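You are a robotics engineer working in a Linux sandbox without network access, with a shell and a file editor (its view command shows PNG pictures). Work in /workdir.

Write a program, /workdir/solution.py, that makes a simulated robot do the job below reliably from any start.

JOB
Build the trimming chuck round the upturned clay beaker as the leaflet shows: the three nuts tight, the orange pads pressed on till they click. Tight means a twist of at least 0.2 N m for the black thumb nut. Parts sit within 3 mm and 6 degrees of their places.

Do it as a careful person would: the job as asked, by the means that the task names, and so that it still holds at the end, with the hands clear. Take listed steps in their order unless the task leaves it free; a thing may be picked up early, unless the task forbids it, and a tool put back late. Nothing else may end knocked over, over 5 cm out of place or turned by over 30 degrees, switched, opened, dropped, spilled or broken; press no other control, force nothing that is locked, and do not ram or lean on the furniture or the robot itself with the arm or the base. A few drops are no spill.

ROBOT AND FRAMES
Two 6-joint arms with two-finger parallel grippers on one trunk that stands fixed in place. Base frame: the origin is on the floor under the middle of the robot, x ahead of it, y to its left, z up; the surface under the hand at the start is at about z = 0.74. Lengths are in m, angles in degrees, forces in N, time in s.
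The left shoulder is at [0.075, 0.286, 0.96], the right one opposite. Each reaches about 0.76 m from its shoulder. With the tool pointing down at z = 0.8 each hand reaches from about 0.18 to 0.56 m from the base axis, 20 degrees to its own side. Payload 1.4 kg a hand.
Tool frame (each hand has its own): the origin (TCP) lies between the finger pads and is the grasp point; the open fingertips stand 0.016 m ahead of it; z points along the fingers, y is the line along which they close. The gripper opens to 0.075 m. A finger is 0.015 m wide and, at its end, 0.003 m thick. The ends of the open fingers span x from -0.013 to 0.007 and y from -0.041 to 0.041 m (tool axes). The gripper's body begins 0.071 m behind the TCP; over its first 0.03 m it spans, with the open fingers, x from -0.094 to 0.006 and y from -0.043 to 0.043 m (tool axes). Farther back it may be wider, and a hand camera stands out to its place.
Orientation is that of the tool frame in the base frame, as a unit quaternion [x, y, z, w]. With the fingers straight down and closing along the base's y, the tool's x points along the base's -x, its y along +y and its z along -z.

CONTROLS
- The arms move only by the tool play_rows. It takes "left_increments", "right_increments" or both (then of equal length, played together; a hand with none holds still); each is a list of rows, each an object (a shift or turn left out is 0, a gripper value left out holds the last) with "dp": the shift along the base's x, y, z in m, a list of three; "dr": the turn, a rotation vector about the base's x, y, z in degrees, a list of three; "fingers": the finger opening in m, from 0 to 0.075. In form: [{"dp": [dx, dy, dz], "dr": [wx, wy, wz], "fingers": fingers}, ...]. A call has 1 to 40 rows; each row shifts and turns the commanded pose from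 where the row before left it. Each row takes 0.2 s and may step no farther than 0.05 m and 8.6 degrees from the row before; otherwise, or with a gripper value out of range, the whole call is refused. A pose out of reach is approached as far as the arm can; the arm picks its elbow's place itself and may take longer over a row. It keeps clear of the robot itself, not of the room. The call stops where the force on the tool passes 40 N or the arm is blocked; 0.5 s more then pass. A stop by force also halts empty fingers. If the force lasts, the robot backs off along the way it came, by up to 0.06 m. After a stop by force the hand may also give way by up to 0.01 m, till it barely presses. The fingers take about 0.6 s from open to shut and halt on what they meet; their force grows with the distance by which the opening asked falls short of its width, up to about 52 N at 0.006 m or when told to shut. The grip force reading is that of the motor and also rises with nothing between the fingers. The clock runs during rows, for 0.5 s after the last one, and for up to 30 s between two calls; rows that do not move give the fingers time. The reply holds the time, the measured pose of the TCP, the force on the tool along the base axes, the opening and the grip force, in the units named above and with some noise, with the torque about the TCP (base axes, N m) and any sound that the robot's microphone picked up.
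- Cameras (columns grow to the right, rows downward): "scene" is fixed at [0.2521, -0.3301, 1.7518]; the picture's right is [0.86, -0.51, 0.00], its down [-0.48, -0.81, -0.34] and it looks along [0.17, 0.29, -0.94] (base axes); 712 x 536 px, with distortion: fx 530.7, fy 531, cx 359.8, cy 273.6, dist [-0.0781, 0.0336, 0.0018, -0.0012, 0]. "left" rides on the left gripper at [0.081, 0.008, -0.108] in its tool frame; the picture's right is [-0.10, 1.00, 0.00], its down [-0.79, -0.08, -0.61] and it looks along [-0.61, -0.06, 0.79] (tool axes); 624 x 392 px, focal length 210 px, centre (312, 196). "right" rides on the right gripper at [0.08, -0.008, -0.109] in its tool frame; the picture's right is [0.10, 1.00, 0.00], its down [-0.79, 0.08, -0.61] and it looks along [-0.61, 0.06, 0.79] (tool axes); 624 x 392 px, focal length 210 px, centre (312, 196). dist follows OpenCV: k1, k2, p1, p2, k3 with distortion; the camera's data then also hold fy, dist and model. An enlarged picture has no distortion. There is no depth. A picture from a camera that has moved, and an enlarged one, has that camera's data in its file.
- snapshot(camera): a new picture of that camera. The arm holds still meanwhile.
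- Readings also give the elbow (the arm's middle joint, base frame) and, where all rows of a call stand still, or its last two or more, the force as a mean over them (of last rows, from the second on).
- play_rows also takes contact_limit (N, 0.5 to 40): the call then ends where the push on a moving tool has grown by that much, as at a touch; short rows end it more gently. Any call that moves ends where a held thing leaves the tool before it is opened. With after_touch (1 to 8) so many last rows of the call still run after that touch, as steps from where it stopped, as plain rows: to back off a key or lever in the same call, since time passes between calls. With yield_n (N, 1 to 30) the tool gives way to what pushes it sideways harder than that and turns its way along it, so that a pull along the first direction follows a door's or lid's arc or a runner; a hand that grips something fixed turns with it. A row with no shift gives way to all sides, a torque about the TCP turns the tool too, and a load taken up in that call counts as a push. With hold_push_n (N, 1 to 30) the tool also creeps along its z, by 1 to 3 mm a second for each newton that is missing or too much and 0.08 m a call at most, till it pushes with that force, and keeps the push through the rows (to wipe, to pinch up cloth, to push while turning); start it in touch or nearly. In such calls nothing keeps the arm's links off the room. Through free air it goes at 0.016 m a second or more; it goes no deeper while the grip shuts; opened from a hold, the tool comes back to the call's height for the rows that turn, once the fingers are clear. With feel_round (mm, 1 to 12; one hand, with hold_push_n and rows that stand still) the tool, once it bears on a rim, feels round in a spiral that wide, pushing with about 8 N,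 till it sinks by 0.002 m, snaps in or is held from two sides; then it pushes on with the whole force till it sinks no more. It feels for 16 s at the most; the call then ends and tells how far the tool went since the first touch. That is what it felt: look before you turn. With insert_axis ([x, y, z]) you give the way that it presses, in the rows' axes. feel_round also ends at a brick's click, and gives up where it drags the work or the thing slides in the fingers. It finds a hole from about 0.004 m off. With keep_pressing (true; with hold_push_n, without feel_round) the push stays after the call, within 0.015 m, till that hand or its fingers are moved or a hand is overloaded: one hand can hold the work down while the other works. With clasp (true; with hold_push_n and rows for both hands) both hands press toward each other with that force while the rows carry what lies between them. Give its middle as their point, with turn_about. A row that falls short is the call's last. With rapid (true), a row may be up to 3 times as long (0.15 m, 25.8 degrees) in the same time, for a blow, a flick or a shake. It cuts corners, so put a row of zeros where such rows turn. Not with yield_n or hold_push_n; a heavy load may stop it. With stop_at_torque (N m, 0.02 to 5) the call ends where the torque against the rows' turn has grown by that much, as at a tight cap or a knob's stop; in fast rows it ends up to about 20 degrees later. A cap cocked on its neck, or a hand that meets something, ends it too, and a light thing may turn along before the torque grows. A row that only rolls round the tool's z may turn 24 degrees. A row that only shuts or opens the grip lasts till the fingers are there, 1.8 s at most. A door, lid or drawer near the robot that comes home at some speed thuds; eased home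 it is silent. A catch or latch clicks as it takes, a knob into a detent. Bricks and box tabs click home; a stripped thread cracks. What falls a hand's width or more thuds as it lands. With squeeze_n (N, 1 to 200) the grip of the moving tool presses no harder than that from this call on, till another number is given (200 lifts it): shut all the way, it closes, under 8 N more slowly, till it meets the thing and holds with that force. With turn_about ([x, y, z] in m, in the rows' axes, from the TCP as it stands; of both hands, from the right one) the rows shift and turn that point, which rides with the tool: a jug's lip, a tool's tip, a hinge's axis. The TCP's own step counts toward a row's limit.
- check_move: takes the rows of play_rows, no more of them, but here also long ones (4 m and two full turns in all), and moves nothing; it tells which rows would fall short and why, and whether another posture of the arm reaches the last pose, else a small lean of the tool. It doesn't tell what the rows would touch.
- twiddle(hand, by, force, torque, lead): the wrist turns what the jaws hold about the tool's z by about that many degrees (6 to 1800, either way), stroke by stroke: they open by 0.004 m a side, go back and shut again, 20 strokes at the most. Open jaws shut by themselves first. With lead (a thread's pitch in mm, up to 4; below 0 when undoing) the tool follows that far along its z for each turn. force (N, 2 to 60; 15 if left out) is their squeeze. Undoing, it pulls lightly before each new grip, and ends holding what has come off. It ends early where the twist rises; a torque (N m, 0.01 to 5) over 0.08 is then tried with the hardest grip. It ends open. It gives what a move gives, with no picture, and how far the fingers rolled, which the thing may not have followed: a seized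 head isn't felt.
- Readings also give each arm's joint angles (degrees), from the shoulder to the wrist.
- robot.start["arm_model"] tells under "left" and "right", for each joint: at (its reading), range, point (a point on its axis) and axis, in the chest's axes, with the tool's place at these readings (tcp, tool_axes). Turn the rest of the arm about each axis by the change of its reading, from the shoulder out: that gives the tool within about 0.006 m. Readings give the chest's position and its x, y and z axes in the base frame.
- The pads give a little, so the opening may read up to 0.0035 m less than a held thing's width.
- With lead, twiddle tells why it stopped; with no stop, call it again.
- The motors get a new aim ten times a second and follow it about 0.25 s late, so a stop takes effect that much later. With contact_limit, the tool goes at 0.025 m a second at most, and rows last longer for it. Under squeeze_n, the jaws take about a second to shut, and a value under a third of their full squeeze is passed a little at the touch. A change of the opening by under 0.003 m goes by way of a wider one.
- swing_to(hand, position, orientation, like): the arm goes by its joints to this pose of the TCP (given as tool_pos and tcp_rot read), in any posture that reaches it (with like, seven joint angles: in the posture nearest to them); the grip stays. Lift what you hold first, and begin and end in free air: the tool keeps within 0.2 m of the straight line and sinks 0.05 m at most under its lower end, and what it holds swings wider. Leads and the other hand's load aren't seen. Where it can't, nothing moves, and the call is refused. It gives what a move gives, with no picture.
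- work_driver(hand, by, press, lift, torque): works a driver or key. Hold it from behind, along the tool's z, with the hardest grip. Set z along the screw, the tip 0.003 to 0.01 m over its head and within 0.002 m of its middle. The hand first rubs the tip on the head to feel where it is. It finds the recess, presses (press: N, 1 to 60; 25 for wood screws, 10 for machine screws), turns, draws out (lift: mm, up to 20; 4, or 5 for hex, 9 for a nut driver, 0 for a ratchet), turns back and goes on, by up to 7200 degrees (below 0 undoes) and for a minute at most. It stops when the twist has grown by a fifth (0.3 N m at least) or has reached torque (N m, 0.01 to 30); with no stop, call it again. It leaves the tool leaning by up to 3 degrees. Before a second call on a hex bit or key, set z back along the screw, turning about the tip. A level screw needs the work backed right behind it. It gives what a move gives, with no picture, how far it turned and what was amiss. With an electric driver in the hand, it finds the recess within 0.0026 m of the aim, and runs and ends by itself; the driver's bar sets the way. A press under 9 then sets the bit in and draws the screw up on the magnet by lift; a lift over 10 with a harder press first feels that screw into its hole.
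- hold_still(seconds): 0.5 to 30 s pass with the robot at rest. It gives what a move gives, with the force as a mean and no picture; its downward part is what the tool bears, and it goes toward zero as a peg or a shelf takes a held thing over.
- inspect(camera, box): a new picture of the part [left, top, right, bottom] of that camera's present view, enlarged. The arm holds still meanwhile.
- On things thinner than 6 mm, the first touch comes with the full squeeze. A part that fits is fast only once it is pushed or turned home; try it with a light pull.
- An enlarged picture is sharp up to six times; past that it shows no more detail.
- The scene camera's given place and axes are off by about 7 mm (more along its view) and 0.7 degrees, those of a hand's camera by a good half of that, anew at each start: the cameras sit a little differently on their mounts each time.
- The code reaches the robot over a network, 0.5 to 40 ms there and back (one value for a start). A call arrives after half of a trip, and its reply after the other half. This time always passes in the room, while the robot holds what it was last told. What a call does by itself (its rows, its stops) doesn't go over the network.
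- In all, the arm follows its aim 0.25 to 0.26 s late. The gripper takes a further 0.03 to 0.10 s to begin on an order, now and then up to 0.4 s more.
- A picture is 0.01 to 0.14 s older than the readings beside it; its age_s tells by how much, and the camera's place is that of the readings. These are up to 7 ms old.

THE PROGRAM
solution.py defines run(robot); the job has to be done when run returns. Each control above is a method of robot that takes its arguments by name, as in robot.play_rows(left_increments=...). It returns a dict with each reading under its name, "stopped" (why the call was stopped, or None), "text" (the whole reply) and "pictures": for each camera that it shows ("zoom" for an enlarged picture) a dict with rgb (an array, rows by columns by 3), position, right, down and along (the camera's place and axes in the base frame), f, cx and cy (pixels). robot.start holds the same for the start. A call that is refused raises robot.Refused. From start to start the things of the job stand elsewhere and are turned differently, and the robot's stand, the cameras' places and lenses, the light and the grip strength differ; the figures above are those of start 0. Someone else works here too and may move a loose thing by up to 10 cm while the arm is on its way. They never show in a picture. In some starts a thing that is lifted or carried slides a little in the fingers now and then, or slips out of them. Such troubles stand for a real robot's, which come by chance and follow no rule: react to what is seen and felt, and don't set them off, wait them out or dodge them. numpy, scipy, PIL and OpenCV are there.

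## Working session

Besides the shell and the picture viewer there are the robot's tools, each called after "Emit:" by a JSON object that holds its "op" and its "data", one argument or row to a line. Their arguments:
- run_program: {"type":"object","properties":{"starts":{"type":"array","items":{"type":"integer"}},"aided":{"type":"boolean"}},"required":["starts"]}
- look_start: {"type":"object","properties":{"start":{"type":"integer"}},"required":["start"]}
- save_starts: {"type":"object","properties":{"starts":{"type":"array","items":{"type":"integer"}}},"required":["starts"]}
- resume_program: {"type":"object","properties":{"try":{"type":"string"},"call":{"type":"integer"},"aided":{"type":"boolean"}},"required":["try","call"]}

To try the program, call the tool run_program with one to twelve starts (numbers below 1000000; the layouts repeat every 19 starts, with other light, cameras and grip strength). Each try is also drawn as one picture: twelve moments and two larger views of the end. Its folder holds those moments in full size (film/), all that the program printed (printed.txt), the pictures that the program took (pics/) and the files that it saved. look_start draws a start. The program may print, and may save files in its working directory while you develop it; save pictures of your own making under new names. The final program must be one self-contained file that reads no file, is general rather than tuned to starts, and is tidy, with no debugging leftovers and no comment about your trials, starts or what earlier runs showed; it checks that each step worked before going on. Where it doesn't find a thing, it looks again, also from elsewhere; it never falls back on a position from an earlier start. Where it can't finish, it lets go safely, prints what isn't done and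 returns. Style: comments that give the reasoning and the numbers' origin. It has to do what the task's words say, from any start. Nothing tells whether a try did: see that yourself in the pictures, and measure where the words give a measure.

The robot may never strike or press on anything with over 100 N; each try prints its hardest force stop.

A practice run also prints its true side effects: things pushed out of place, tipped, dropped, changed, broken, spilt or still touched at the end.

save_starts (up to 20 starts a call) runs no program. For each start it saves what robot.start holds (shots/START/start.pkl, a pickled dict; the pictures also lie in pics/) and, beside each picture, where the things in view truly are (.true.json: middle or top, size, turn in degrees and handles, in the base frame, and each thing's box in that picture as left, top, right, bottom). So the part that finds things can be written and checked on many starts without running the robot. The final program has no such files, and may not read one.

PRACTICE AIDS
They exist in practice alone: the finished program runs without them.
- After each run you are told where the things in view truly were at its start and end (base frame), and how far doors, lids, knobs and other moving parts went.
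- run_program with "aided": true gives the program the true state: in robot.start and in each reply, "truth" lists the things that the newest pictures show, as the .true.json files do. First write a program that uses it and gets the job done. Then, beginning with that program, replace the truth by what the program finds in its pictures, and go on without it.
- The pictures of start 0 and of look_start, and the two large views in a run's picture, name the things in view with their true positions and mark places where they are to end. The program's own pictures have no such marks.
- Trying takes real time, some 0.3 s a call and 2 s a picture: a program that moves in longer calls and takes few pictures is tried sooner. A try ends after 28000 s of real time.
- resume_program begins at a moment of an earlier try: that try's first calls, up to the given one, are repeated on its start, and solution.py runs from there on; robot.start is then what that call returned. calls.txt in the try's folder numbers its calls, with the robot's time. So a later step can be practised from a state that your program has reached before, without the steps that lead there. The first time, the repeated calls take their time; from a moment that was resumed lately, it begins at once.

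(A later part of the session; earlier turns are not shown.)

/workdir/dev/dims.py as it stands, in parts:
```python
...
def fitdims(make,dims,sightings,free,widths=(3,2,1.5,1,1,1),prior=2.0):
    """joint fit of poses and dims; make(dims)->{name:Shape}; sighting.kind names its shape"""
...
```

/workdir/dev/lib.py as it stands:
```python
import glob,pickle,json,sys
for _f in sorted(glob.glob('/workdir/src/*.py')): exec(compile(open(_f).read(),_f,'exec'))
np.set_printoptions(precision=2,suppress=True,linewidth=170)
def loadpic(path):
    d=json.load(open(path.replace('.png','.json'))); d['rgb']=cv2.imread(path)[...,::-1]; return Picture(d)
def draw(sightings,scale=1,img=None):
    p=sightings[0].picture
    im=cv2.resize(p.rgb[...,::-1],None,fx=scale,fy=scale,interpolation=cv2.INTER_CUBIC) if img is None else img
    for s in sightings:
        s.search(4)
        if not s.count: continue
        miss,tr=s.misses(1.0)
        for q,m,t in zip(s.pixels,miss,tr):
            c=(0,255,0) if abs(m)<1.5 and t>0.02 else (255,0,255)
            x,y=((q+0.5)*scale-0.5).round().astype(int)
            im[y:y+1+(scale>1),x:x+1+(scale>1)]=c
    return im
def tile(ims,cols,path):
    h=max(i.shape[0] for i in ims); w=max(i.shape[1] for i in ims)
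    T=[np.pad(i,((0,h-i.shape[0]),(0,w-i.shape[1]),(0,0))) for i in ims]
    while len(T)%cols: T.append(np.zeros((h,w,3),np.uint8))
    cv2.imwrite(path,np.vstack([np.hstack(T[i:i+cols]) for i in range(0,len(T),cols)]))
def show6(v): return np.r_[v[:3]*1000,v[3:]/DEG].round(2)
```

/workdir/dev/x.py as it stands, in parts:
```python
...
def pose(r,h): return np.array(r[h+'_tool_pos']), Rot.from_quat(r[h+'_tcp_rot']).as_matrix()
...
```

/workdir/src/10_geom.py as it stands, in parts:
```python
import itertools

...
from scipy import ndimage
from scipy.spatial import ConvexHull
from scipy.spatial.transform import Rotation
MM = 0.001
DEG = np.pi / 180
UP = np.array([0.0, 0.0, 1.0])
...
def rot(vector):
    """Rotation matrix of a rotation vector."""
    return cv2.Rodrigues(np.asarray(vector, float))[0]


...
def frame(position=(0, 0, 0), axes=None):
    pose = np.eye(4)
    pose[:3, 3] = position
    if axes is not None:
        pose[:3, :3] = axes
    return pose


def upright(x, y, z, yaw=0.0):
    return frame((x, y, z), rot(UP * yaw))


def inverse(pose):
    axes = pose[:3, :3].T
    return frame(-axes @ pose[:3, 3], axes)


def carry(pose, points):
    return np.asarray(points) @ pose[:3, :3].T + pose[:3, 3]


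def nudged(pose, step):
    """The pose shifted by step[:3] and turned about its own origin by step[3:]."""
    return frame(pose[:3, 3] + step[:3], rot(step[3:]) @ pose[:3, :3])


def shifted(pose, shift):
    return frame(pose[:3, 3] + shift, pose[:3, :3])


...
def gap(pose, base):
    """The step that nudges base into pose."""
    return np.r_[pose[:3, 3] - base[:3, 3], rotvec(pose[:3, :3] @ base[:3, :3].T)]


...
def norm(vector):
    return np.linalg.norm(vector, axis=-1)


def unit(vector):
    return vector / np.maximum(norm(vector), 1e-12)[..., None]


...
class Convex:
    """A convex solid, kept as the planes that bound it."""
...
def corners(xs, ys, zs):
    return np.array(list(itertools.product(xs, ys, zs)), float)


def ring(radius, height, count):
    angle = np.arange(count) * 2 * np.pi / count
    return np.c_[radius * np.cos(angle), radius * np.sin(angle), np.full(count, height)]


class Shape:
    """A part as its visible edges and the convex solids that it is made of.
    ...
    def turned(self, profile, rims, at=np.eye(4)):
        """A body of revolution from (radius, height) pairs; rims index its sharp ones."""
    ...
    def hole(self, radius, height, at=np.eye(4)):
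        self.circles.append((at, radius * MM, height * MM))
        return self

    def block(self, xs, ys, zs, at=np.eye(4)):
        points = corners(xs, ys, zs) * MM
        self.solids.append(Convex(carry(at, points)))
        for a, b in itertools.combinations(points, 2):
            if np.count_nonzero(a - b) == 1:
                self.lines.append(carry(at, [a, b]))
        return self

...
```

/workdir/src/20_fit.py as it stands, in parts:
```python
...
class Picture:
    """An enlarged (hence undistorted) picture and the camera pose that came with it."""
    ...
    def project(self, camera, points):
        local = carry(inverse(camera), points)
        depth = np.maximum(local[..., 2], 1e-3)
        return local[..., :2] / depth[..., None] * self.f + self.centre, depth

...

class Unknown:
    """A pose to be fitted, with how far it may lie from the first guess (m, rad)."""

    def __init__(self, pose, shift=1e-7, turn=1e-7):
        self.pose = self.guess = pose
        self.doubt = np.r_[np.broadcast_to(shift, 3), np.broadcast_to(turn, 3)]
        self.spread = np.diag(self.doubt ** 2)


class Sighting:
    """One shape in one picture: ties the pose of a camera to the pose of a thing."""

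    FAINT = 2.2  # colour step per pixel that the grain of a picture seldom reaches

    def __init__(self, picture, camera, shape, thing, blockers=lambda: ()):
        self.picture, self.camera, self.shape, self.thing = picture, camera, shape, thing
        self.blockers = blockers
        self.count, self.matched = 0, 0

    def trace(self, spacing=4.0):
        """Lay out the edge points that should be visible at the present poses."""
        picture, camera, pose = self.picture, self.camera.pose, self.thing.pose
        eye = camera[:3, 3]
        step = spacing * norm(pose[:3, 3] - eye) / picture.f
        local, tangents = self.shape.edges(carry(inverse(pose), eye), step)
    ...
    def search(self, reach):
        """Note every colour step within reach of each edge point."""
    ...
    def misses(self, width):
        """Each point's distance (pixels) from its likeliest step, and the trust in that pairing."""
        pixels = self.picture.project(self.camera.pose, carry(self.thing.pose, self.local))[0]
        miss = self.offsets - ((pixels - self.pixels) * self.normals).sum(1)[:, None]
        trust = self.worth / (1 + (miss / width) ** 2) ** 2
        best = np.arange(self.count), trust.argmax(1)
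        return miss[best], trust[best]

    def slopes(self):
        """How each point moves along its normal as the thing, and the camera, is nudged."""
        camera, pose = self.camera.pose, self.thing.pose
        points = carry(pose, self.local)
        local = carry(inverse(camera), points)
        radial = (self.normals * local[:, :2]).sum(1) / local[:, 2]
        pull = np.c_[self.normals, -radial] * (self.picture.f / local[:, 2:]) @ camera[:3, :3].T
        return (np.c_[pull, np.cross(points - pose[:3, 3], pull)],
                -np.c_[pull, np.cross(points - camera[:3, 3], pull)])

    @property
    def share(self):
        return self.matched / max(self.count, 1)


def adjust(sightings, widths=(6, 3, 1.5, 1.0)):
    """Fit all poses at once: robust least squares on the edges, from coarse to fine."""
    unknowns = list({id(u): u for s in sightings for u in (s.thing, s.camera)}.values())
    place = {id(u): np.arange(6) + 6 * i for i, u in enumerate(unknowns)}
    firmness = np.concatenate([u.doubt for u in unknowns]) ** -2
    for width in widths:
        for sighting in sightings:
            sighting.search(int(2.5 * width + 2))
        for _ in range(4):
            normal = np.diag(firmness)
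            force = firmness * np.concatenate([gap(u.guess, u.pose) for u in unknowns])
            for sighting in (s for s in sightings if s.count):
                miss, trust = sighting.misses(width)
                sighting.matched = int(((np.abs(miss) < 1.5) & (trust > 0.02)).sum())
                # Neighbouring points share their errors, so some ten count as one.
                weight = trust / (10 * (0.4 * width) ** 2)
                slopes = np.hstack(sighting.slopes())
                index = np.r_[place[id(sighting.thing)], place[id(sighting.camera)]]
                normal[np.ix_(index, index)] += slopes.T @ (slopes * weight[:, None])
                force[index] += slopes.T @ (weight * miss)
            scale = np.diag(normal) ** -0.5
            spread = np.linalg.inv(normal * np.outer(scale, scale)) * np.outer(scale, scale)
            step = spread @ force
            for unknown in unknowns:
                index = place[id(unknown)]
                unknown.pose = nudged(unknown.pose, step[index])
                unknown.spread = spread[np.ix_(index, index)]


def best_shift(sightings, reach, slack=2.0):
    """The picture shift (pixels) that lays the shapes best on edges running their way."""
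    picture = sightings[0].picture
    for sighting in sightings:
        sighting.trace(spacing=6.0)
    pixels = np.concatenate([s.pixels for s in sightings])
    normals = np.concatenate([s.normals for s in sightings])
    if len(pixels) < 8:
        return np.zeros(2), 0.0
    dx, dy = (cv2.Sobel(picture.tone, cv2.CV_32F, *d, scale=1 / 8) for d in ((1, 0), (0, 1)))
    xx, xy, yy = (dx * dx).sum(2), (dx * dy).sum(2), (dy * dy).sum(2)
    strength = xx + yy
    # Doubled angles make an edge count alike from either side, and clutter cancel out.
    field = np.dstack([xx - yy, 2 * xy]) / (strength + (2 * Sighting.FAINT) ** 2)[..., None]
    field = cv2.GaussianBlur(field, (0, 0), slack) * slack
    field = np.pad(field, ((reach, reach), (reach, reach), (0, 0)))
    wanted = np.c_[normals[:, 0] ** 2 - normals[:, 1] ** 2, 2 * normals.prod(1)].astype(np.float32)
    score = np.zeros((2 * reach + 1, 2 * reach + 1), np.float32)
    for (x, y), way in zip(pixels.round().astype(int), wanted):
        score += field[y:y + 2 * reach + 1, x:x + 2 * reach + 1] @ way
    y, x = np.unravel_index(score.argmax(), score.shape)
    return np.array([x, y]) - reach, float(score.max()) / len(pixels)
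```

View /workdir/tmp/b.png

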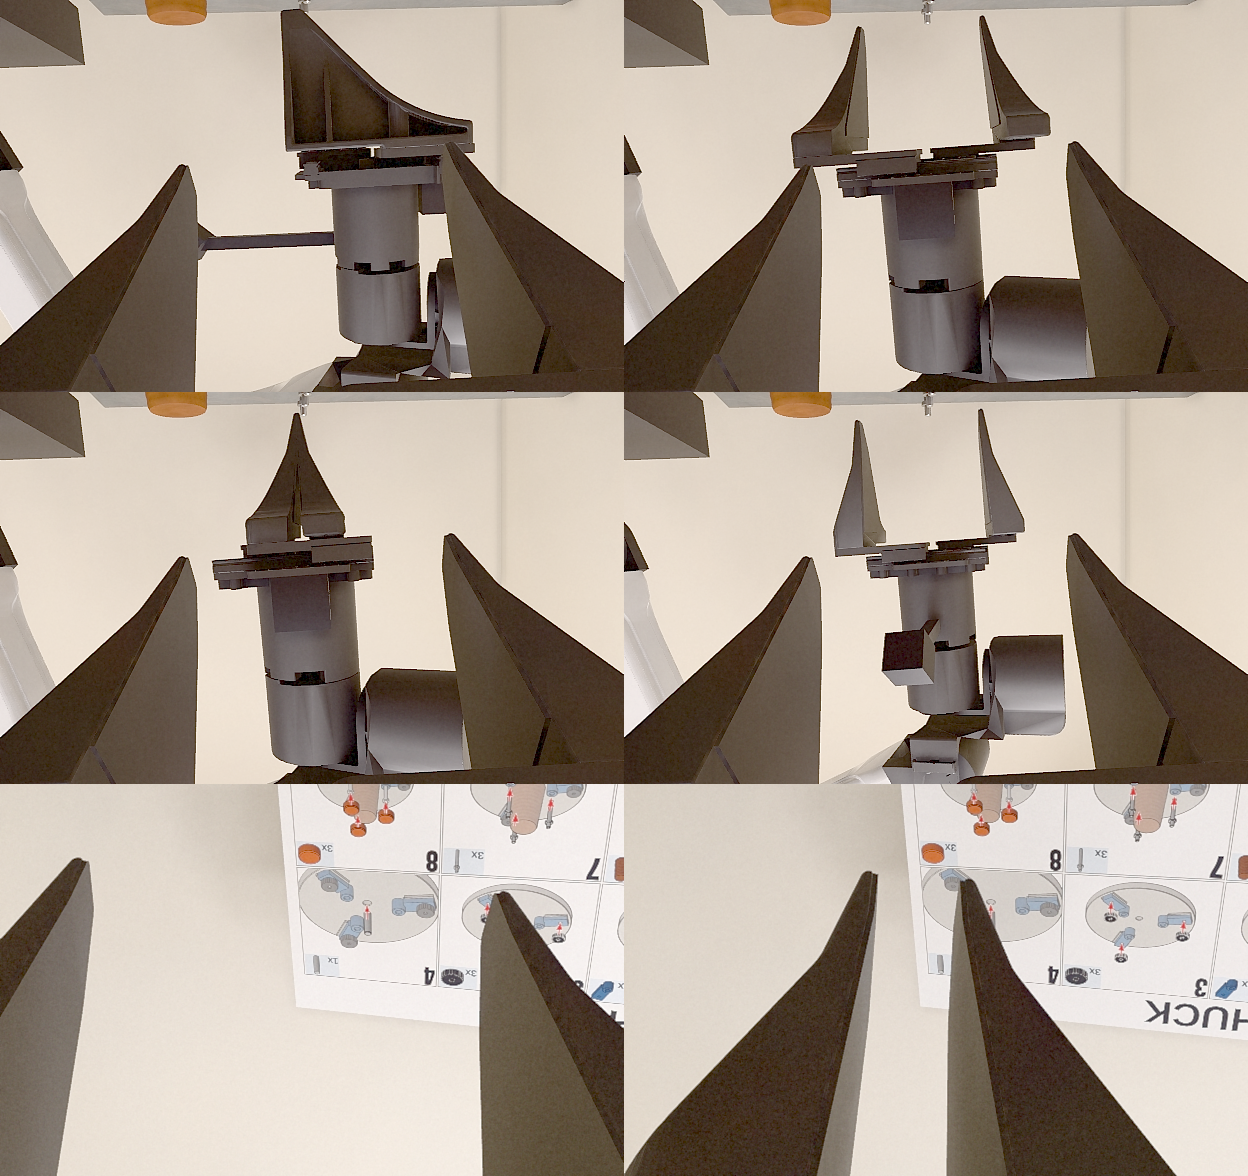

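```bash
cd /workdir/dev; cat > m4.py <<'E'
from dims import *
def toolpose(r,h): return frame(r[h+'_tool_pos'],Rotation.from_quat(r[h+'_tcp_rot']).as_matrix())
Z=[16,12,4,-4,-12,-20,-28,-36,-44]
def finger_edges(d,w):
    s=Shape()
    for sg in(-1,1):
        A=[(d['a%d'%i],sg*(w/2+d['g']),z) for i,z in enumerate(Z[:7])]
        B=[(d['x'],sg*(w/2+d['t%d'%i]),z) for i,z in enumerate(Z)]
        for L in (A,B): s.lines+=[np.array([a,b])*MM for a,b in zip(L,L[1:])]
        s.lines.append(np.array([A[0],(d['x']-2,sg*(w/2+d['g']),16)])*MM)
    return s
dims=dict(x=6.5,g=0)
for i,z in enumerate(Z): dims['a%d'%i]=-7-(16-z)*0.85; dims['t%d'%i]=np.interp(-z,[-16,4,44],[2.5,5,17])
log=pickle.load(open('../runs/008_start0/log.pkl','rb'))
F=[l for l in log if l[0]=='fingers']
W=sorted({round(l[3][l[1]+'_gripper_width']*1000,1) for l in F}); print(W)
def make(d): return {w:finger_edges(d,w) for w in W}
cams={}; S=[]; tool=Unknown(np.eye(4))
for tag,h,d,r in F:
    w=round(r[h+'_gripper_width']*1000,1)
    p=Picture(d); m=inverse(toolpose(r,h))@p.given; print(h,w,m[:3,3]*1000)
    if w<30: continue
    if h not in cams: cams[h]=Unknown(m,0.003,0.2*DEG)
    s=Sighting(p,cams[h],make(dims)[w],tool); s.kind=w; s.h=h; S.append(s)
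adjust(S,(15,10,6))
dims=fitdims(make,dims,S,['a%d'%i for i in range(7)]+['t%d'%i for i in range(9)],widths=(10,6,4,3,2,1.5,1,1),prior=3)
for h,c in cams.items(): print(h,show6(gap(c.pose,c.guess)),show6(np.diag(c.spread)**.5))
print([round(s.share,2) for s in S])
tile([draw([s]) for s in S],2,'../tmp/b.png')
O=[]
for i in range(19):
  st=pickle.load(open(f'../shots/{i}/start.pkl','rb'))
  for h in('left','right'):
    p=Picture(st['pictures'][h]); c=Unknown(inverse(toolpose(st,h))@p.given,0.003,0.2*DEG)
    s=Sighting(p,c,finger_edges(dims,75),tool); adjust([s],(5,3,2,1,1)); O.append(show6(gap(c.pose,c.guess)))
O=np.array(O); print(O.mean(0),O.std(0),O[:2])
E
python3 m4.py
```

```text
[0.0, 14.9, 15.0, 34.9, 35.0, 55.0, 74.9, 75.0]
right 74.9 [  79.73   -7.86 -109.46]
right 55.0 [  79.71   -8.08 -109.33]
right 34.9 [  79.77   -7.95 -109.39]
right 14.9 [  79.82   -7.98 -109.47]
right 0.0 [  79.82   -7.98 -109.47]
left 75.0 [  80.97    7.92 -108.93]
left 55.0 [  81.18    7.63 -109.05]
left 35.0 [  81.04    7.66 -109.03]
left 15.0 [  81.12    7.66 -108.97]
left 0.0 [  81.18    7.63 -109.05]
{'a0': '-4.75+-0.50', 'a1': '-8.99+-0.31', 'a2': '-15.27+-0.24', 'a3': '-20.61+-0.25', 'a4': '-25.46+-0.28', 'a5': '-31.15+-0.41', 'a6': '-43.89+-2.95', 't0': '2.50+-0.15', 't1': '3.39+-0.10', 't2': '4.73+-0.10', 't3': '6.10+-0.09', 't4': '7.60+-0.11', 't5': '10.94+-0.15', 't6': '14.25+-0.15', 't7': '17.57+-0.16', 't8': '20.91+-0.20'}
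right [-4.69  3.47  4.01 -0.53 -0.14  0.07] [0.32 0.15 0.25 0.04 0.17 0.06]
left [ 2.63 -1.19  6.   -0.16  0.27  0.18] [0.34 0.43 0.35 0.13 0.18 0.13]
[0.98, 0.96, 0.89, 0.59, 0.43, 0.28]
[ 0.89 -0.1   1.62  0.    0.07  0.  ] [2.9  2.61 2.79 0.09 0.04 0.05] [[-4.21 -1.44 -3.07  0.09  0.02 -0.04]
 [-5.09  3.95  4.55 -0.19  0.02  0.06]]
```

View /workdir/tmp/b.png

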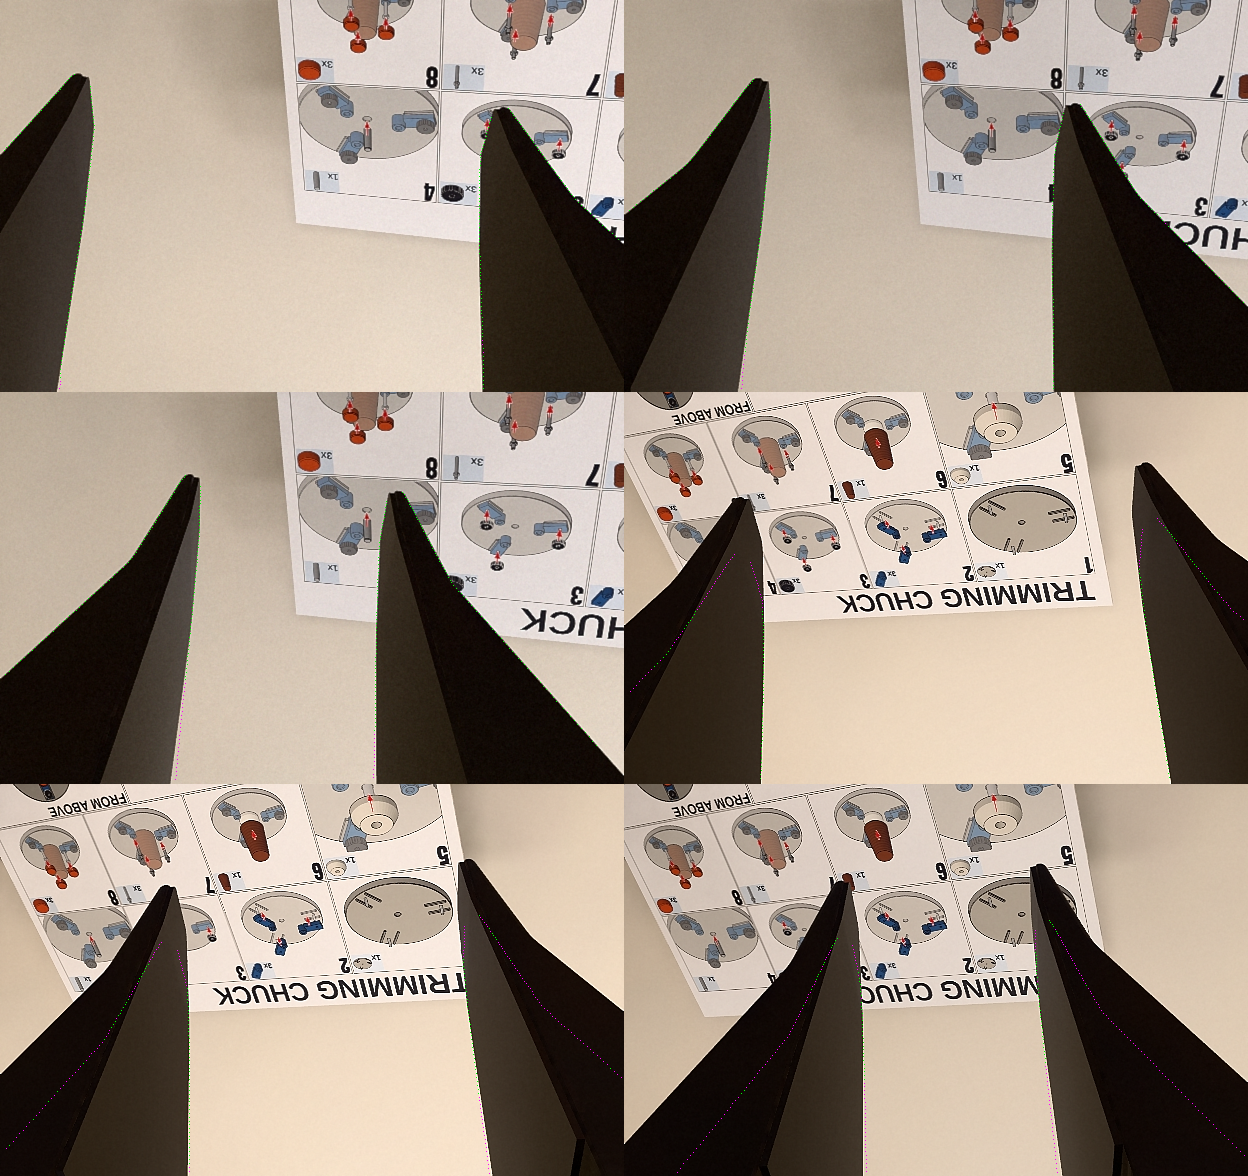

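```bash
cd /workdir/dev; python3 - <<'E'
s=open('m4.py').read()
s=s.replace("s.kind=w; s.h=h; S.append(s)\nadjust(S,(15,10,6))","""s.kind=w; s.h=h; S.append(s)
    if w>70: c=cams[h]; c.pose=shifted(c.pose,np.array([-5,4,4.5] if h=='right' else [-4.2,-1.4,-3])*MM)
adjust(S,(10,6))""")
s=s.replace("adjust([s],(5,3,2,1,1)); O.append(show6(gap(c.pose,c.guess)))","""sf,sc=best_shift([s],14,1.5); c.pose=shifted(c.pose,-c.pose[:3,:2]@sf*0.135/p.f); adjust([s],(3,2,1,1)); O.append(np.r_[show6(gap(c.pose,c.guess)),s.share])""")
s=s.replace("O[:2])","O[:2],O[:,6].min())")
open('m4.py','w').write(s)
E
python3 m4.py | tail -8
cat > m5.py <<'E'
from dims import *
def toolpose(r,h): return frame(r[h+'_tool_pos'],Rotation.from_quat(r[h+'_tcp_rot']).as_matrix())
def hand_solids(w,mount):
    out=[]
    prof=[(16,-5,2.6),(-12,-26,7.7),(-44,-58,21),(-58,-94,25),(-73,-94,25)]
    for sg in(-1,1):
        for a,b in zip(prof,prof[1:]):
            out.append(Convex(np.array([(x,sg*(w/2+y),z) for z,far,t in (a,b) for x in (6.5,far) for y in (0,t)])*MM))
    out.append(Convex(corners((-94,6),(-46,46),(-97,-71))*MM))
    out.append(Convex(np.r_[ring(.03,-.09,8),ring(.03,-.2,8)]+[-.044,0,0]))
    out.append(Convex(carry(mount,corners((-14,14),(-14,14),(-29,-1))*MM)))
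    out.append(Convex(corners((-20,85),(-8,8),(-135,-120))*MM))
    return out
log=pickle.load(open('../runs/008_start0/log.pkl','rb'))
H=[l for l in log if l[0]=='hand']; F=[l for l in log if l[0]=='fingers']
mount=inverse(toolpose(F[0][3],'right'))@Picture(F[0][2]).given; mount=shifted(mount,np.array([-4.7,3.5,4])*MM)
ims=[]
for l in (H[0],H[1],H[2],H[3],H[4],H[5]):
    p=Picture(l[2]); T=toolpose(l[3],'right'); im=(255*(p.rgb[...,::-1]/255.)**0.5).astype(np.uint8).copy()
    cam=nudged(p.given,np.array([0,1,10,1,1.4,.5])*([MM]*3+[DEG]*3))
    for s in hand_solids(l[3]['right_gripper_width']*1000,mount):
        px=p.project(cam,carry(T,s.points))[0]; cv2.polylines(im,[cv2.convexHull(px.round().astype(np.int32))],True,(0,200,0),1)
    ims.append(im)
tile(ims,2,'../tmp/b.png')
E
python3 m5.py
```

```text
left 15.0 [  81.12    7.66 -108.97]
left 0.0 [  81.18    7.63 -109.05]
{'a0': '-4.55+-0.36', 'a1': '-8.16+-0.24', 'a2': '-15.61+-0.20', 'a3': '-21.06+-0.19', 'a4': '-25.83+-0.22', 'a5': '-30.71+-0.30', 'a6': '-42.93+-2.60', 't0': '2.52+-0.11', 't1': '3.39+-0.08', 't2': '4.76+-0.07', 't3': '6.14+-0.07', 't4': '7.66+-0.08', 't5': '11.02+-0.11', 't6': '14.34+-0.11', 't7': '17.67+-0.12', 't8': '21.01+-0.14'}
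right [-4.54  3.45  4.16 -0.54 -0.21  0.06] [0.25 0.14 0.2  0.03 0.14 0.06]
left [-4.29 -0.92 -3.42  0.06  0.32  0.06] [0.26 0.15 0.2  0.04 0.13 0.06]
[0.98, 0.98, 0.87, 0.94, 0.93, 0.87]
[ 0.63 -0.    2.21 -0.    0.07  0.    0.95] [3.16 2.99 3.14 0.1  0.04 0.06 0.06] [[-4.17 -1.44 -2.99  0.1   0.01 -0.04  0.97]
 [-5.03  3.95  4.62 -0.19  0.02  0.07  0.97]] 0.6777777777777778
```

View /workdir/tmp/b.png

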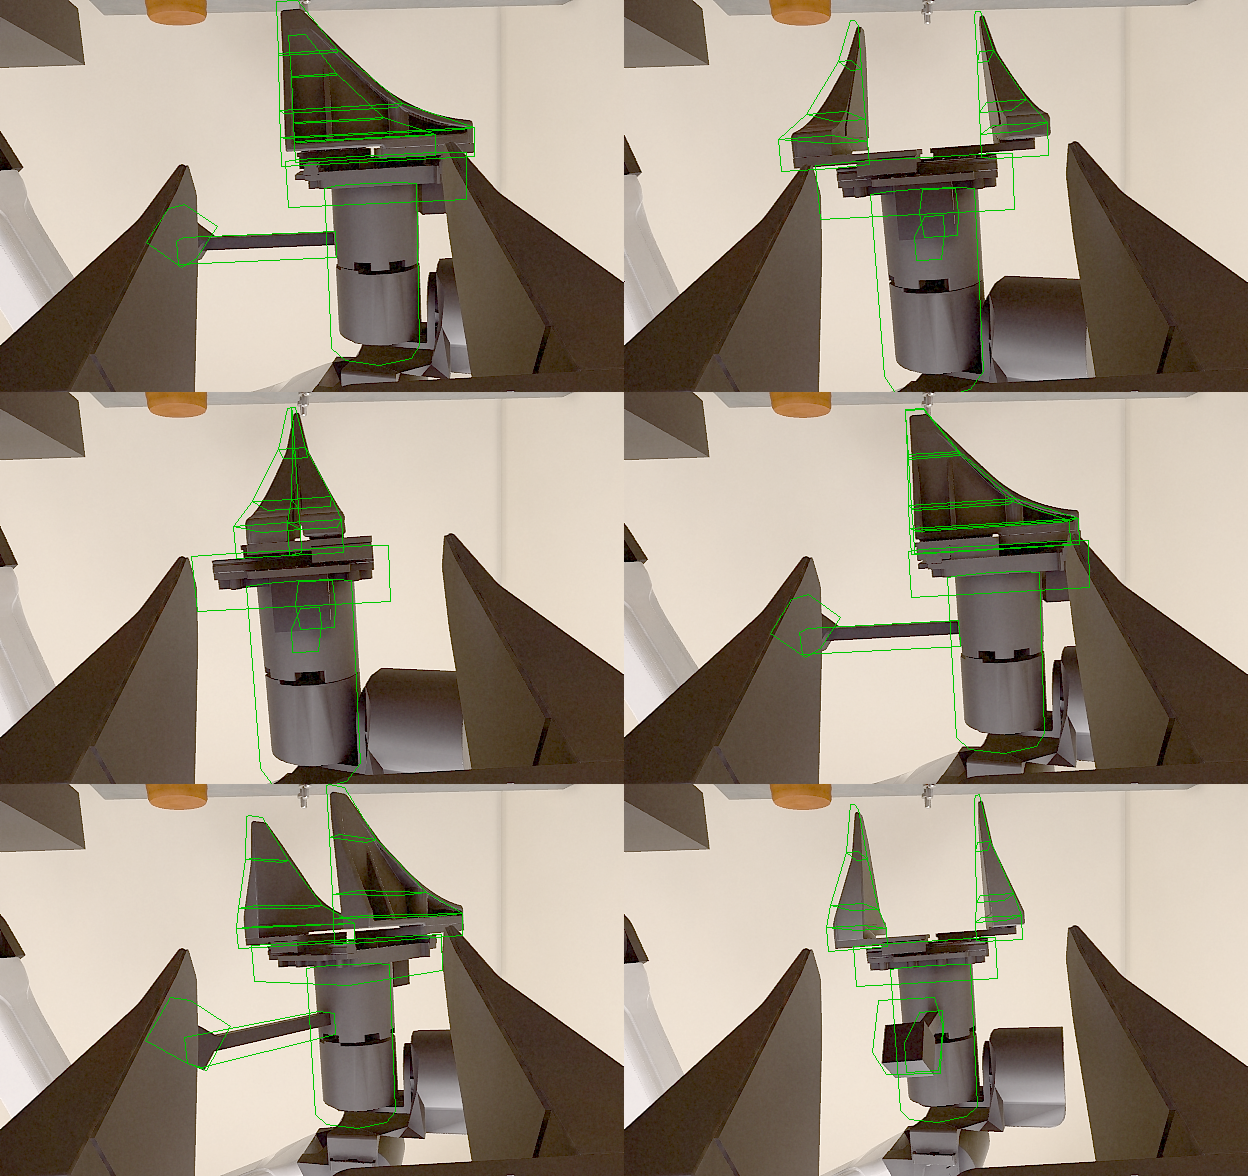

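```bash
cd /workdir
python3 - <<'E'
s=open('src/20_fit.py').read()
a=s.index('class Unknown:'); b=s.index('class Sighting:')
s=s[:a]+'''class Unknown:
    """A pose to be fitted: its first guess within its parent, and the doubt (covariance) of that."""

    def __init__(self, guess, doubt=None, parent=None):
        self.local = self.guess = guess
        self.doubt = self.spread = doubt
        self.parent = parent

    @property
    def pose(self):
        return self.parent.pose @ self.local if self.parent else self.local

    def chain(self):
        """This pose and those it rides on, as far as they are free to change."""
        return ([] if self.doubt is None else [self]) + (self.parent.chain() if self.parent else [])


def doubt(shift, turn):
    """Covariance of a pose from its likely error in millimetres and degrees."""
    error = np.r_[np.broadcast_to(shift, 3) * MM, np.broadcast_to(turn, 3) * DEG]
    return np.diag(error ** 2 + 1e-12)


'''+s[b:]
a=s.index('    def slopes(self):'); b=s.index('    @property\n    def share')
s=s[:a]+'''    def slopes(self, unknowns):
        """How far each point moves along its normal as each of the unknowns is nudged."""
        camera = self.camera.pose
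        points = carry(self.thing.pose, self.local)
        local = carry(inverse(camera), points)
        radial = (self.normals * local[:, :2]).sum(1) / local[:, 2]
        pull = np.c_[self.normals, -radial] * (self.picture.f / local[:, 2:]) @ camera[:3, :3].T
        slopes = np.zeros((self.count, len(unknowns), 6))
        for sign, end in ((1, self.thing), (-1, self.camera)):
            for link in end.chain():
                axes = link.parent.pose[:3, :3] if link.parent else np.eye(3)
                lever = np.cross(points - link.pose[:3, 3], pull)
                slopes[:, unknowns.index(link)] += sign * np.c_[pull @ axes, lever @ axes]
        return slopes.reshape(self.count, -1)

'''+s[b:]
a=s.index('def adjust('); b=s.index('def best_shift')
s=s[:a]+'''def adjust(sightings, widths=(6, 3, 1.5, 1.0)):
    """Fit all poses at once: robust least squares on the edges, from coarse to fine."""
    unknowns = list(dict.fromkeys(u for s in sightings for u in s.thing.chain() + s.camera.chain()))
    firmness = block_diag(*(np.linalg.inv(u.doubt) for u in unknowns))
    for width in widths:
        for sighting in sightings:
            sighting.search(int(2.5 * width + 2))
        for _ in range(4):
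            normal = firmness.copy()
            force = firmness @ np.concatenate([gap(u.guess, u.local) for u in unknowns])
            for sighting in (s for s in sightings if s.count):
                miss, trust = sighting.misses(width)
                sighting.matched = int(((np.abs(miss) < 1.5) & (trust > 0.02)).sum())
                # Neighbouring points share their errors, so some ten count as one.
                weight = trust / (10 * (0.4 * width) ** 2)
                slopes = sighting.slopes(unknowns)
                normal += slopes.T @ (slopes * weight[:, None])
                force += slopes.T @ (weight * miss)
            scale = np.outer(*[np.diag(normal) ** -0.5] * 2)
            spread = np.linalg.inv(normal * scale) * scale
            step = spread @ force
            for i, unknown in enumerate(unknowns):
                own = slice(6 * i, 6 * i + 6)
                unknown.local, unknown.spread = nudged(unknown.local, step[own]), spread[own, own]


'''+s[b:]
open('src/20_fit.py','w').write(s)
s=open('src/10_geom.py').read()
s=s.replace("from scipy.spatial import ConvexHull","from scipy.linalg import block_diag\nfrom scipy.spatial import ConvexHull")
open('src/10_geom.py','w').write(s)
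E
cat > src/30_parts.py <<'E'


# ---------------------------------------------------------------- the parts and the hand
# Sizes are the kit's own, in millimetres, taken from enlarged pictures of each part.
# A part's origin is the middle of its underside; the slider's lies under its socket,
# with x running to its stud hole. The plate's origin is the middle of its face.

TABLE = 0.74
PLATE_FACE = TABLE + 38 * MM
STUD_CIRCLE = 92.6 * MM
STUD_HEIGHT = 22.5 * MM
SLIDER_SPAN = 42.4 * MM     # from the socket to the stud hole
SLIDER_BAR = 11.8 * MM
SOCKET_MOUTH = 22 * MM
ROD_COLLAR = 59 * MM        # top of the collar, on which the pad comes to rest
SLOTS = [upright(0, 0, 0, k * 120 * DEG) for k in range(3)]


def plate_shape():
    shape = Shape().turned([(112, -15.5), (112, 0)], [0, 1]).hole(6.6, 0)
    for slot in SLOTS:
        for side in (-1, 1):
            shape.block((62.7, 106.9), (12.5 * side, 16.5 * side), (0, 4), slot)
        shape.turned([(2.8, 0), (2.8, 21.7), (1.9, 22.6)], [2], slot @ frame((STUD_CIRCLE, 0, 0)))
    return shape


SHAPES = {
    "plate": plate_shape(),
    "slider": Shape().turned([(10.6, 0), (10.6, 20.7), (9.1, 22.2)], [0, 1, 2]).hole(5.2, 22.2)
                     .block((9.2, 56.2), (-11.9, 11.9), (0, 11.6))
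                     .hole(3.6, 11.6, frame((SLIDER_SPAN, 0, 0))),
    "nut": Shape().turned([(12.8, 0), (13.6, 2), (13.6, 13), (13, 14)], [0, 3]).hole(3.4, 14),
    "pin": Shape().turned([(5, 0), (6, 1), (6, 45), (5, 46)], [1, 2, 3]),
    "cone": Shape().turned([(29.6, 0), (29.6, 10), (21.1, 24)], [0, 2]).hole(6.3, 24),
    "beaker": Shape().turned([(35.7, 0), (26.6, 103), (26.1, 105)], [0, 2]),
    "rod": Shape().turned([(3, 0), (4, 1), (4, 55), (7.5, 55), (7.5, 59), (4, 59), (4, 71), (3, 72)],
                          [1, 3, 4, 6, 7]),
    "pad": Shape().turned([(19, 0), (19, 16), (17, 18)], [0, 1, 2]),
    "spinner": Shape().turned([(21, 0), (21, 5), (10, 7.5), (10, 18), (8.5, 19.4)], [0, 1, 2, 4]),
}

# How each part is held: width between the fingers, height of the fingertips over its
# underside (mm), and squeeze (N). The tips stay above whatever the part is set into or
# between; the damp clay gets a light grip.
GRIPS = {
    "slider": (21.2, 13.5, 200), "nut": (27.0, 3.5, 200), "pin": (12.0, 29.0, 200),
    "cone": (59.2, 3.0, 200), "beaker": (56.0, 80.0, 20), "rod": (8.0, 60.5, 200),
    "pad": (38.0, 4.0, 200), "spinner": (20.0, 9.0, 200),
}
WIDE_OPEN = 0.075
PAD_MIDDLE = np.array([-1.5, 0, 7]) * MM    # tool frame: the middle of the fingers' narrow ends
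FINGER_ENDS = np.array([[6.5, 0, 16], [-5, 0, 16]]) * MM
# A finger's sections from its tip back: tool z, far edge's x, thickness.
FINGER = [(16, -5, 2.6), (-13, -27, 7.7), (-46, -58, 21), (-59, -94, 25), (-73, -94, 25)]


def finger_outline():
    """The edges of the open fingers that the hand's own camera sees against the room."""
    shape = Shape()
    inner = [(-5, 0, 14), (-8.7, 0, 10), (-16.1, 0, 2), (-21.6, 0, -6), (-26.3, 0, -14)]
    outer = [(6, 2.5, 14), (6, 3.4, 10), (6, 7.7, -14), (6, 21, -46)]
    for side in (-1, 1):
        for edge in ([(4, 0, 14)] + inner, outer):
            points = (np.array(edge) * MM + [0, WIDE_OPEN / 2, 0]) * [1, side, 1]
            shape.lines += list(zip(points, points[1:]))
    return shape


@functools.lru_cache(None)
def hand_solids(opening_mm, side):
    """Fingers, gripper body, wrist, camera and camera stalk, in the tool frame."""
    pieces = [[(x, sign * (opening_mm / 2 + y), z) for z, far, thick in ends
               for x in (6.5, far) for y in (0, thick)]
              for sign in (-1, 1) for ends in zip(FINGER, FINGER[1:])]
    across = 9 if side == "left" else -9
    cube = corners((-13, 13), (-13, 13), (-13, 13)) @ rot([0, -37.7 * DEG, 0]).T
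    pieces += [corners((-94, 6), (-46, 46), (-97, -71)),
               np.r_[ring(31, -95, 8), ring(31, -200, 8)] + [-44, 0, 0],
               cube + [91.5, across, -124],
               corners((-15, 85), (0, across), (-133, -121))]
    return [Convex(np.array(piece) * MM) for piece in pieces]


def skin(solids, step):
    """Points about a step apart on the solids' surfaces."""
    found = []
    for solid in solids:
        for corner in solid.points[ConvexHull(solid.points).simplices]:
            n = int(norm(corner - np.roll(corner, 1, 0)).max() / step * 1.5) + 1
            shares = np.array([(i, j, n - i - j) for i in range(n + 1) for j in range(n + 1 - i)])
            found.append(shares / n @ corner)
    points = np.concatenate(found)
    thinned = points[np.unique((points / step).round(), axis=0, return_index=True)[1]]
    return np.concatenate([thinned] + [s.points for s in solids if len(s.points) <= 16])


@functools.lru_cache(None)
def hand_skin(opening_mm, side):
    solids = hand_solids(opening_mm, side)
    return np.r_[skin([solids[0], solids[4]], 4 * MM), skin(solids, 11 * MM)]


@functools.lru_cache(None)
def part_skin(kind):
    return skin(SHAPES[kind].solids, 5 * MM)


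class Thing:
    """A part, where it is believed to be, and how sure that is."""

    def __init__(self, kind, pose, spread=None):
        self.kind, self.pose, self.spread = kind, pose, spread
        self.shape = SHAPES[kind]
        self.fitted = False     # built into the chuck
        self.slot = None

    @property
    def place(self):
        return self.pose[:3, 3]


def tool_axes(azimuth, pitch, roll=0.0):
    """Fingers pointing down, leant by pitch toward azimuth, then rolled about themselves."""
    return rot(UP * azimuth) @ rot([0, -pitch, 0]) @ np.diag([-1.0, 1, -1]) @ rot(UP * roll)


def grip_pose(kind, pose, azimuth, pitch):
    """The tool pose that holds an upright part with its axis through the middle of the pads."""
    axes = tool_axes(azimuth, pitch)
    position = pose[:3, 3] - axes @ PAD_MIDDLE
    position[2] = pose[2, 3] + GRIPS[kind][1] * MM - (FINGER_ENDS @ axes[2]).min()
    return frame(position, axes)
E
sed -i 's/^import itertools/import functools\nimport itertools/' src/10_geom.py
cat > src/40_arm.py <<'E'


# ---------------------------------------------------------------- the arms

class Trouble(Exception):
    """A step did not work out; the text says how."""


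class Linkage:
    """Closed-form kinematics of one arm, from the lengths in the robot's own arm model."""

    def __init__(self, model, chest):
        used = [0, 1, 3, 4, 5, 6]   # the model's third joint does not exist on this arm
        points = np.array(model["point"])[used] + chest
        axes = unit(np.array(model["axis"])[used])
        self.limits = np.array(model["range"])[used] * DEG
        self.base = points[0] * [1, 1, 0]
        out = unit((points[3] - self.base) * [1, 1, 0])
        tool = frame(np.array(model["tcp"]) + chest, np.array(model["tool_axes"]).T)
        wrist = points[4] + axes[4] * ((points[5] - points[4]) @ axes[4])
        self.wrist = carry(inverse(tool), wrist)
        self.shoulder = np.array([(points[1] - self.base) @ out, points[1][2]])
        self.links = norm(np.diff([*points[1:4], wrist], axis=0))
        # The readings of the model's own pose fix the zero and the sense of every joint.
        across = np.cross(UP, out)
        self.sense = np.sign([axes[0] @ UP, *(axes[1:4] @ across), axes[4] @ out,
                              axes[5] @ tool[:3, 2]])
        self.zero = 0.0
        self.zero = np.array(model["at"])[used] * DEG - self.solve(tool)[0]

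    def solve(self, poses):
        """Joint angles for tool poses, with the joints' points and axes and the spare reach."""
        z, y = poses[..., :3, 2], poses[..., :3, 1]
        wrist = poses[..., :3, :3] @ self.wrist + poses[..., :3, 3]
        out = unit((wrist - self.base) * [1, 1, 0])
        across = np.cross(UP, out)

        def dot(a, b):
            return (a * b).sum(-1)

        def in_plane(angle):
            return np.sin(angle)[..., None] * out + np.cos(angle)[..., None] * UP

        last = unit(z - dot(z, across)[..., None] * across)
        shoulder = self.base + self.shoulder[0] * out + self.shoulder[1] * UP
        fourth = wrist - self.links[2] * last
        line = fourth - shoulder
        upper, fore, span = self.links[0], self.links[1], norm(line)
        bend = np.arccos(np.clip((span ** 2 - upper ** 2 - fore ** 2) / (2 * upper * fore), -1, 1))
        lift = (np.arctan2(dot(line, out), line[..., 2])
                - np.arctan2(fore * np.sin(bend), upper + fore * np.cos(bend)))
        dip = np.pi - np.arctan2(dot(last, out), -last[..., 2])
        swivel = np.cross(last, across)
        side = np.cross(swivel, z)
        angles = np.stack([np.arctan2(out[..., 1], out[..., 0]), lift, bend, dip - lift - bend,
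                           np.arcsin(dot(z, across)),
                           np.arctan2(dot(np.cross(side, y), z), dot(side, y))], -1)
        points = [self.base + 0 * out, shoulder, shoulder + upper * in_plane(lift), fourth, wrist, wrist]
        axes = [UP + 0 * out, across, across, across, swivel, z]
        return (angles * self.sense + self.zero, np.stack(points, -2), np.stack(axes, -2),
                upper + fore - span)

    def room(self, poses):
        """How far inside the workspace poses lie (m); a degree of a joint counts as 2 mm."""
        angles, _, _, spare = self.solve(poses)
        inside = np.minimum(angles - self.limits[:, 0], self.limits[:, 1] - angles)
        inside[..., 2] = self.limits[2, 1] - angles[..., 2]    # a straight elbow is in spare
        return np.minimum(spare, inside.min(-1) / DEG * 2 * MM)


class Arm:
    """One arm: its commands, and a Kalman filter on where its tool truly is.

    The tool's true pose differs from the reading by a shift and turn of the whole arm, an
    offset in each joint, sag in the three pitch joints, and a rest that changes with posture.
    """

    REST = doubt(1.2, 0.35)

    def __init__(self, robot, side):
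        self.robot, self.side = robot, side
        start = robot.start
        self.linkage = Linkage(start["arm_model"][side], np.array(start["chest position"]))
        self.error = np.zeros(21)
        # Sized by the stated errors: a centimetre for the whole, degrees in the wrist.
        self.covariance = block_diag(
            doubt((12, 12, 4), (0.3, 0.3, 0.7)),
            np.diag((np.array([0.7, 0.7, 1, 2, 2, 2, 1.5, 2, 6]) * DEG) ** 2), self.REST)
        self.angles = None
        self.take(start)
        self.command, self.asked = self.reading, self.opening
        self.given_mount = inverse(self.reading) @ Picture(start["pictures"][side]).given
        self.mount = self.given_mount
        self.held = self.grip = self.grip_spread = None

    def take(self, reply):
        side = self.side
        self.opening = reply[side + "_gripper_width"]
        self.force = np.array(reply[side + "_ft_force"])
        self.torque = np.array(reply[side + "_ft_torque"])
        self.note(frame(reply[side + "_tool_pos"],
                        Rotation.from_quat(reply[side + "_tcp_rot"]).as_matrix()))

    def note(self, reading):
        """Take in a new reading; the more the joints moved, the less the old rest says."""
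        angles = self.linkage.solve(reading)[0]
        if self.angles is not None:
            kept = np.r_[np.ones(15), np.full(6, np.exp(-norm(angles - self.angles) / (25 * DEG)))]
            self.error *= kept
            self.covariance *= np.outer(kept, kept)
            self.covariance[15:, 15:] += self.REST * (1 - kept[-1] ** 2)
        self.reading, self.angles = reading, angles

    def effect(self, reading):
        """How each entry of the error nudges the tool at that reading."""
        angles, points, axes, _ = self.linkage.solve(reading)
        tip = reading[:3, 3]
        joints = np.c_[np.cross(axes, tip - points), axes].T
        whole = np.eye(6)
        whole[:3, 3:] = np.cross(np.eye(3), tip - points[1]).T
        levers = np.cross(UP, (points[4] + tip) / 2 - points[1:4]) @ axes[1]
        kept = np.exp(-norm(angles - self.angles) / (25 * DEG))
        return np.c_[whole, joints, joints[:, 1:4] * levers, kept * np.eye(6)]

    @property
    def pose(self):
        return nudged(self.reading, self.effect(self.reading) @ self.error)

    @property
    def spread(self):
        effect = self.effect(self.reading)
        return effect @ self.covariance @ effect.T

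    def learn(self, tool):
        """Fold a fit of the tool's pose, begun from pose and spread, into the filter."""
        gain = self.covariance @ self.effect(self.reading).T @ np.linalg.inv(tool.doubt)
        self.error += gain @ gap(tool.local, tool.guess)
        self.covariance -= gain @ (tool.doubt - tool.spread) @ gain.T
        self.covariance[15:, 15:] += doubt(0.1, 0.03)   # readings are steady to 0.1 mm

    def as_read(self, pose):
        """The reading at which the tool will truly be at that pose."""
        reading = pose
        for _ in range(2):
            reading = nudged(pose, -self.effect(reading) @ self.error)
        return reading

    def room(self, poses):
        """The linkage's room at true poses that lie near each other."""
        poses = np.array(poses)
        middle = poses.reshape(-1, 4, 4)[poses.size // 32]
        step = gap(self.as_read(middle), middle)
        poses[..., :3, 3] += step[:3]
        poses[..., :3, :3] = rot(step[3:]) @ poses[..., :3, :3]
        return self.linkage.room(poses)

    def solids(self, opening=None):
        return hand_solids(round((self.opening if opening is None else opening) / MM), self.side)

    def skin(self, opening=None):
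        opening = self.opening if opening is None else opening
        return hand_skin(2 * round(opening / MM / 2), self.side)

    def bearing(self, place):
        """Direction and distance of a place from the arm's base."""
        x, y = (np.asarray(place)[:2] - self.linkage.base[:2])
        return np.arctan2(y, x), np.hypot(x, y)

    def play(self, commands, fingers=None, **options):
        """Send command poses (as read), one a row; fingers is one opening or one for each row."""
        rows, last, text = [], self.command, ""
        for command, opening in zip(commands, np.broadcast_to(fingers, len(commands))):
            step = gap(command, last)
            parts = int(max(norm(step[:3]) / 0.049, norm(step[3:]) / (8.5 * DEG))) + 1
            row = {"dp": (step[:3] / parts).tolist(), "dr": (step[3:] / DEG / parts).tolist()}
            if opening is not None:
                row["fingers"] = self.asked = float(np.clip(opening, 0, WIDE_OPEN))
            rows += [row] * parts
            last = command
        for first in range(0, len(rows), 40):
            reply = self.robot.play_rows(**{self.side + "_increments": rows[first:first + 40]},
                                         **options)
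            self.take(reply)
            text += reply["text"]
            if reply["stopped"] or "out of reach" in reply["text"]:
                # The controller has dropped the rest and goes on from where the tool got to.
                self.command = self.reading
                return False, text
        self.command = last
        return True, text

    def follow(self, poses, fingers=None, **options):
        """Go through true poses; a last row of rest lets the arm catch up."""
        commands = [self.as_read(pose) for pose in poses]
        if not self.play(commands + commands[-1:], fingers, **options)[0]:
            raise Trouble(f"the {self.side} arm was stopped on its way")

    def glide(self, pose, step=6 * MM, fingers=None):
        """A short straight move."""
        self.follow(between(self.pose, pose, step), fingers)

    def set_fingers(self, opening, **options):
        return self.play([self.command] * 2, opening, **options)[1]


def between(start, end, step, turn=6 * DEG):
    """Poses along the straight way, the end included."""
    way = gap(end, start)
    count = int(max(norm(way[:3]) / step, norm(way[3:]) / turn)) + 1
    return [nudged(start, way * (i + 1) / count) for i in range(count)]
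E
cd dev; python3 - <<'E'
from lib import *
class R: pass
log=pickle.load(open('../runs/007_start0/log.pkl','rb'))+pickle.load(open('../runs/006_start0/log.pkl','rb'))
for st in (0,10):
  R.start=pickle.load(open(f'../shots/{st}/start.pkl','rb'))
  for h in('left','right'):
    a=Arm(R,h); E=[]
    for l in log:
        a.take(l[3]); E.append(a.angles/DEG-np.array(l[3][h+'_joint angles'])[[0,1,3,4,5,6]])
    print(h,np.abs(E).max(0),a.linkage.links,a.linkage.wrist,a.linkage.sense, len(a.skin()))
E
```

```text
left [0.08 0.16 0.25 0.2  0.15 0.19] [0.26 0.25 0.07] [-0.04 -0.   -0.17] [-1.  1.  1.  1.  1. -1.] 1238
right [0.08 0.13 0.24 0.23 0.14 0.12] [0.26 0.25 0.07] [-0.04 -0.   -0.17] [ 1.  1.  1.  1. -1.  1.] 1264
left [0.09 0.17 0.31 0.24 0.13 0.17] [0.26 0.25 0.07] [-0.04 -0.   -0.17] [-1.  1.  1.  1.  1. -1.] 1238
right [0.08 0.13 0.26 0.28 0.12 0.13] [0.26 0.25 0.07] [-0.04  0.   -0.17] [ 1.  1.  1.  1. -1.  1.] 1264
```

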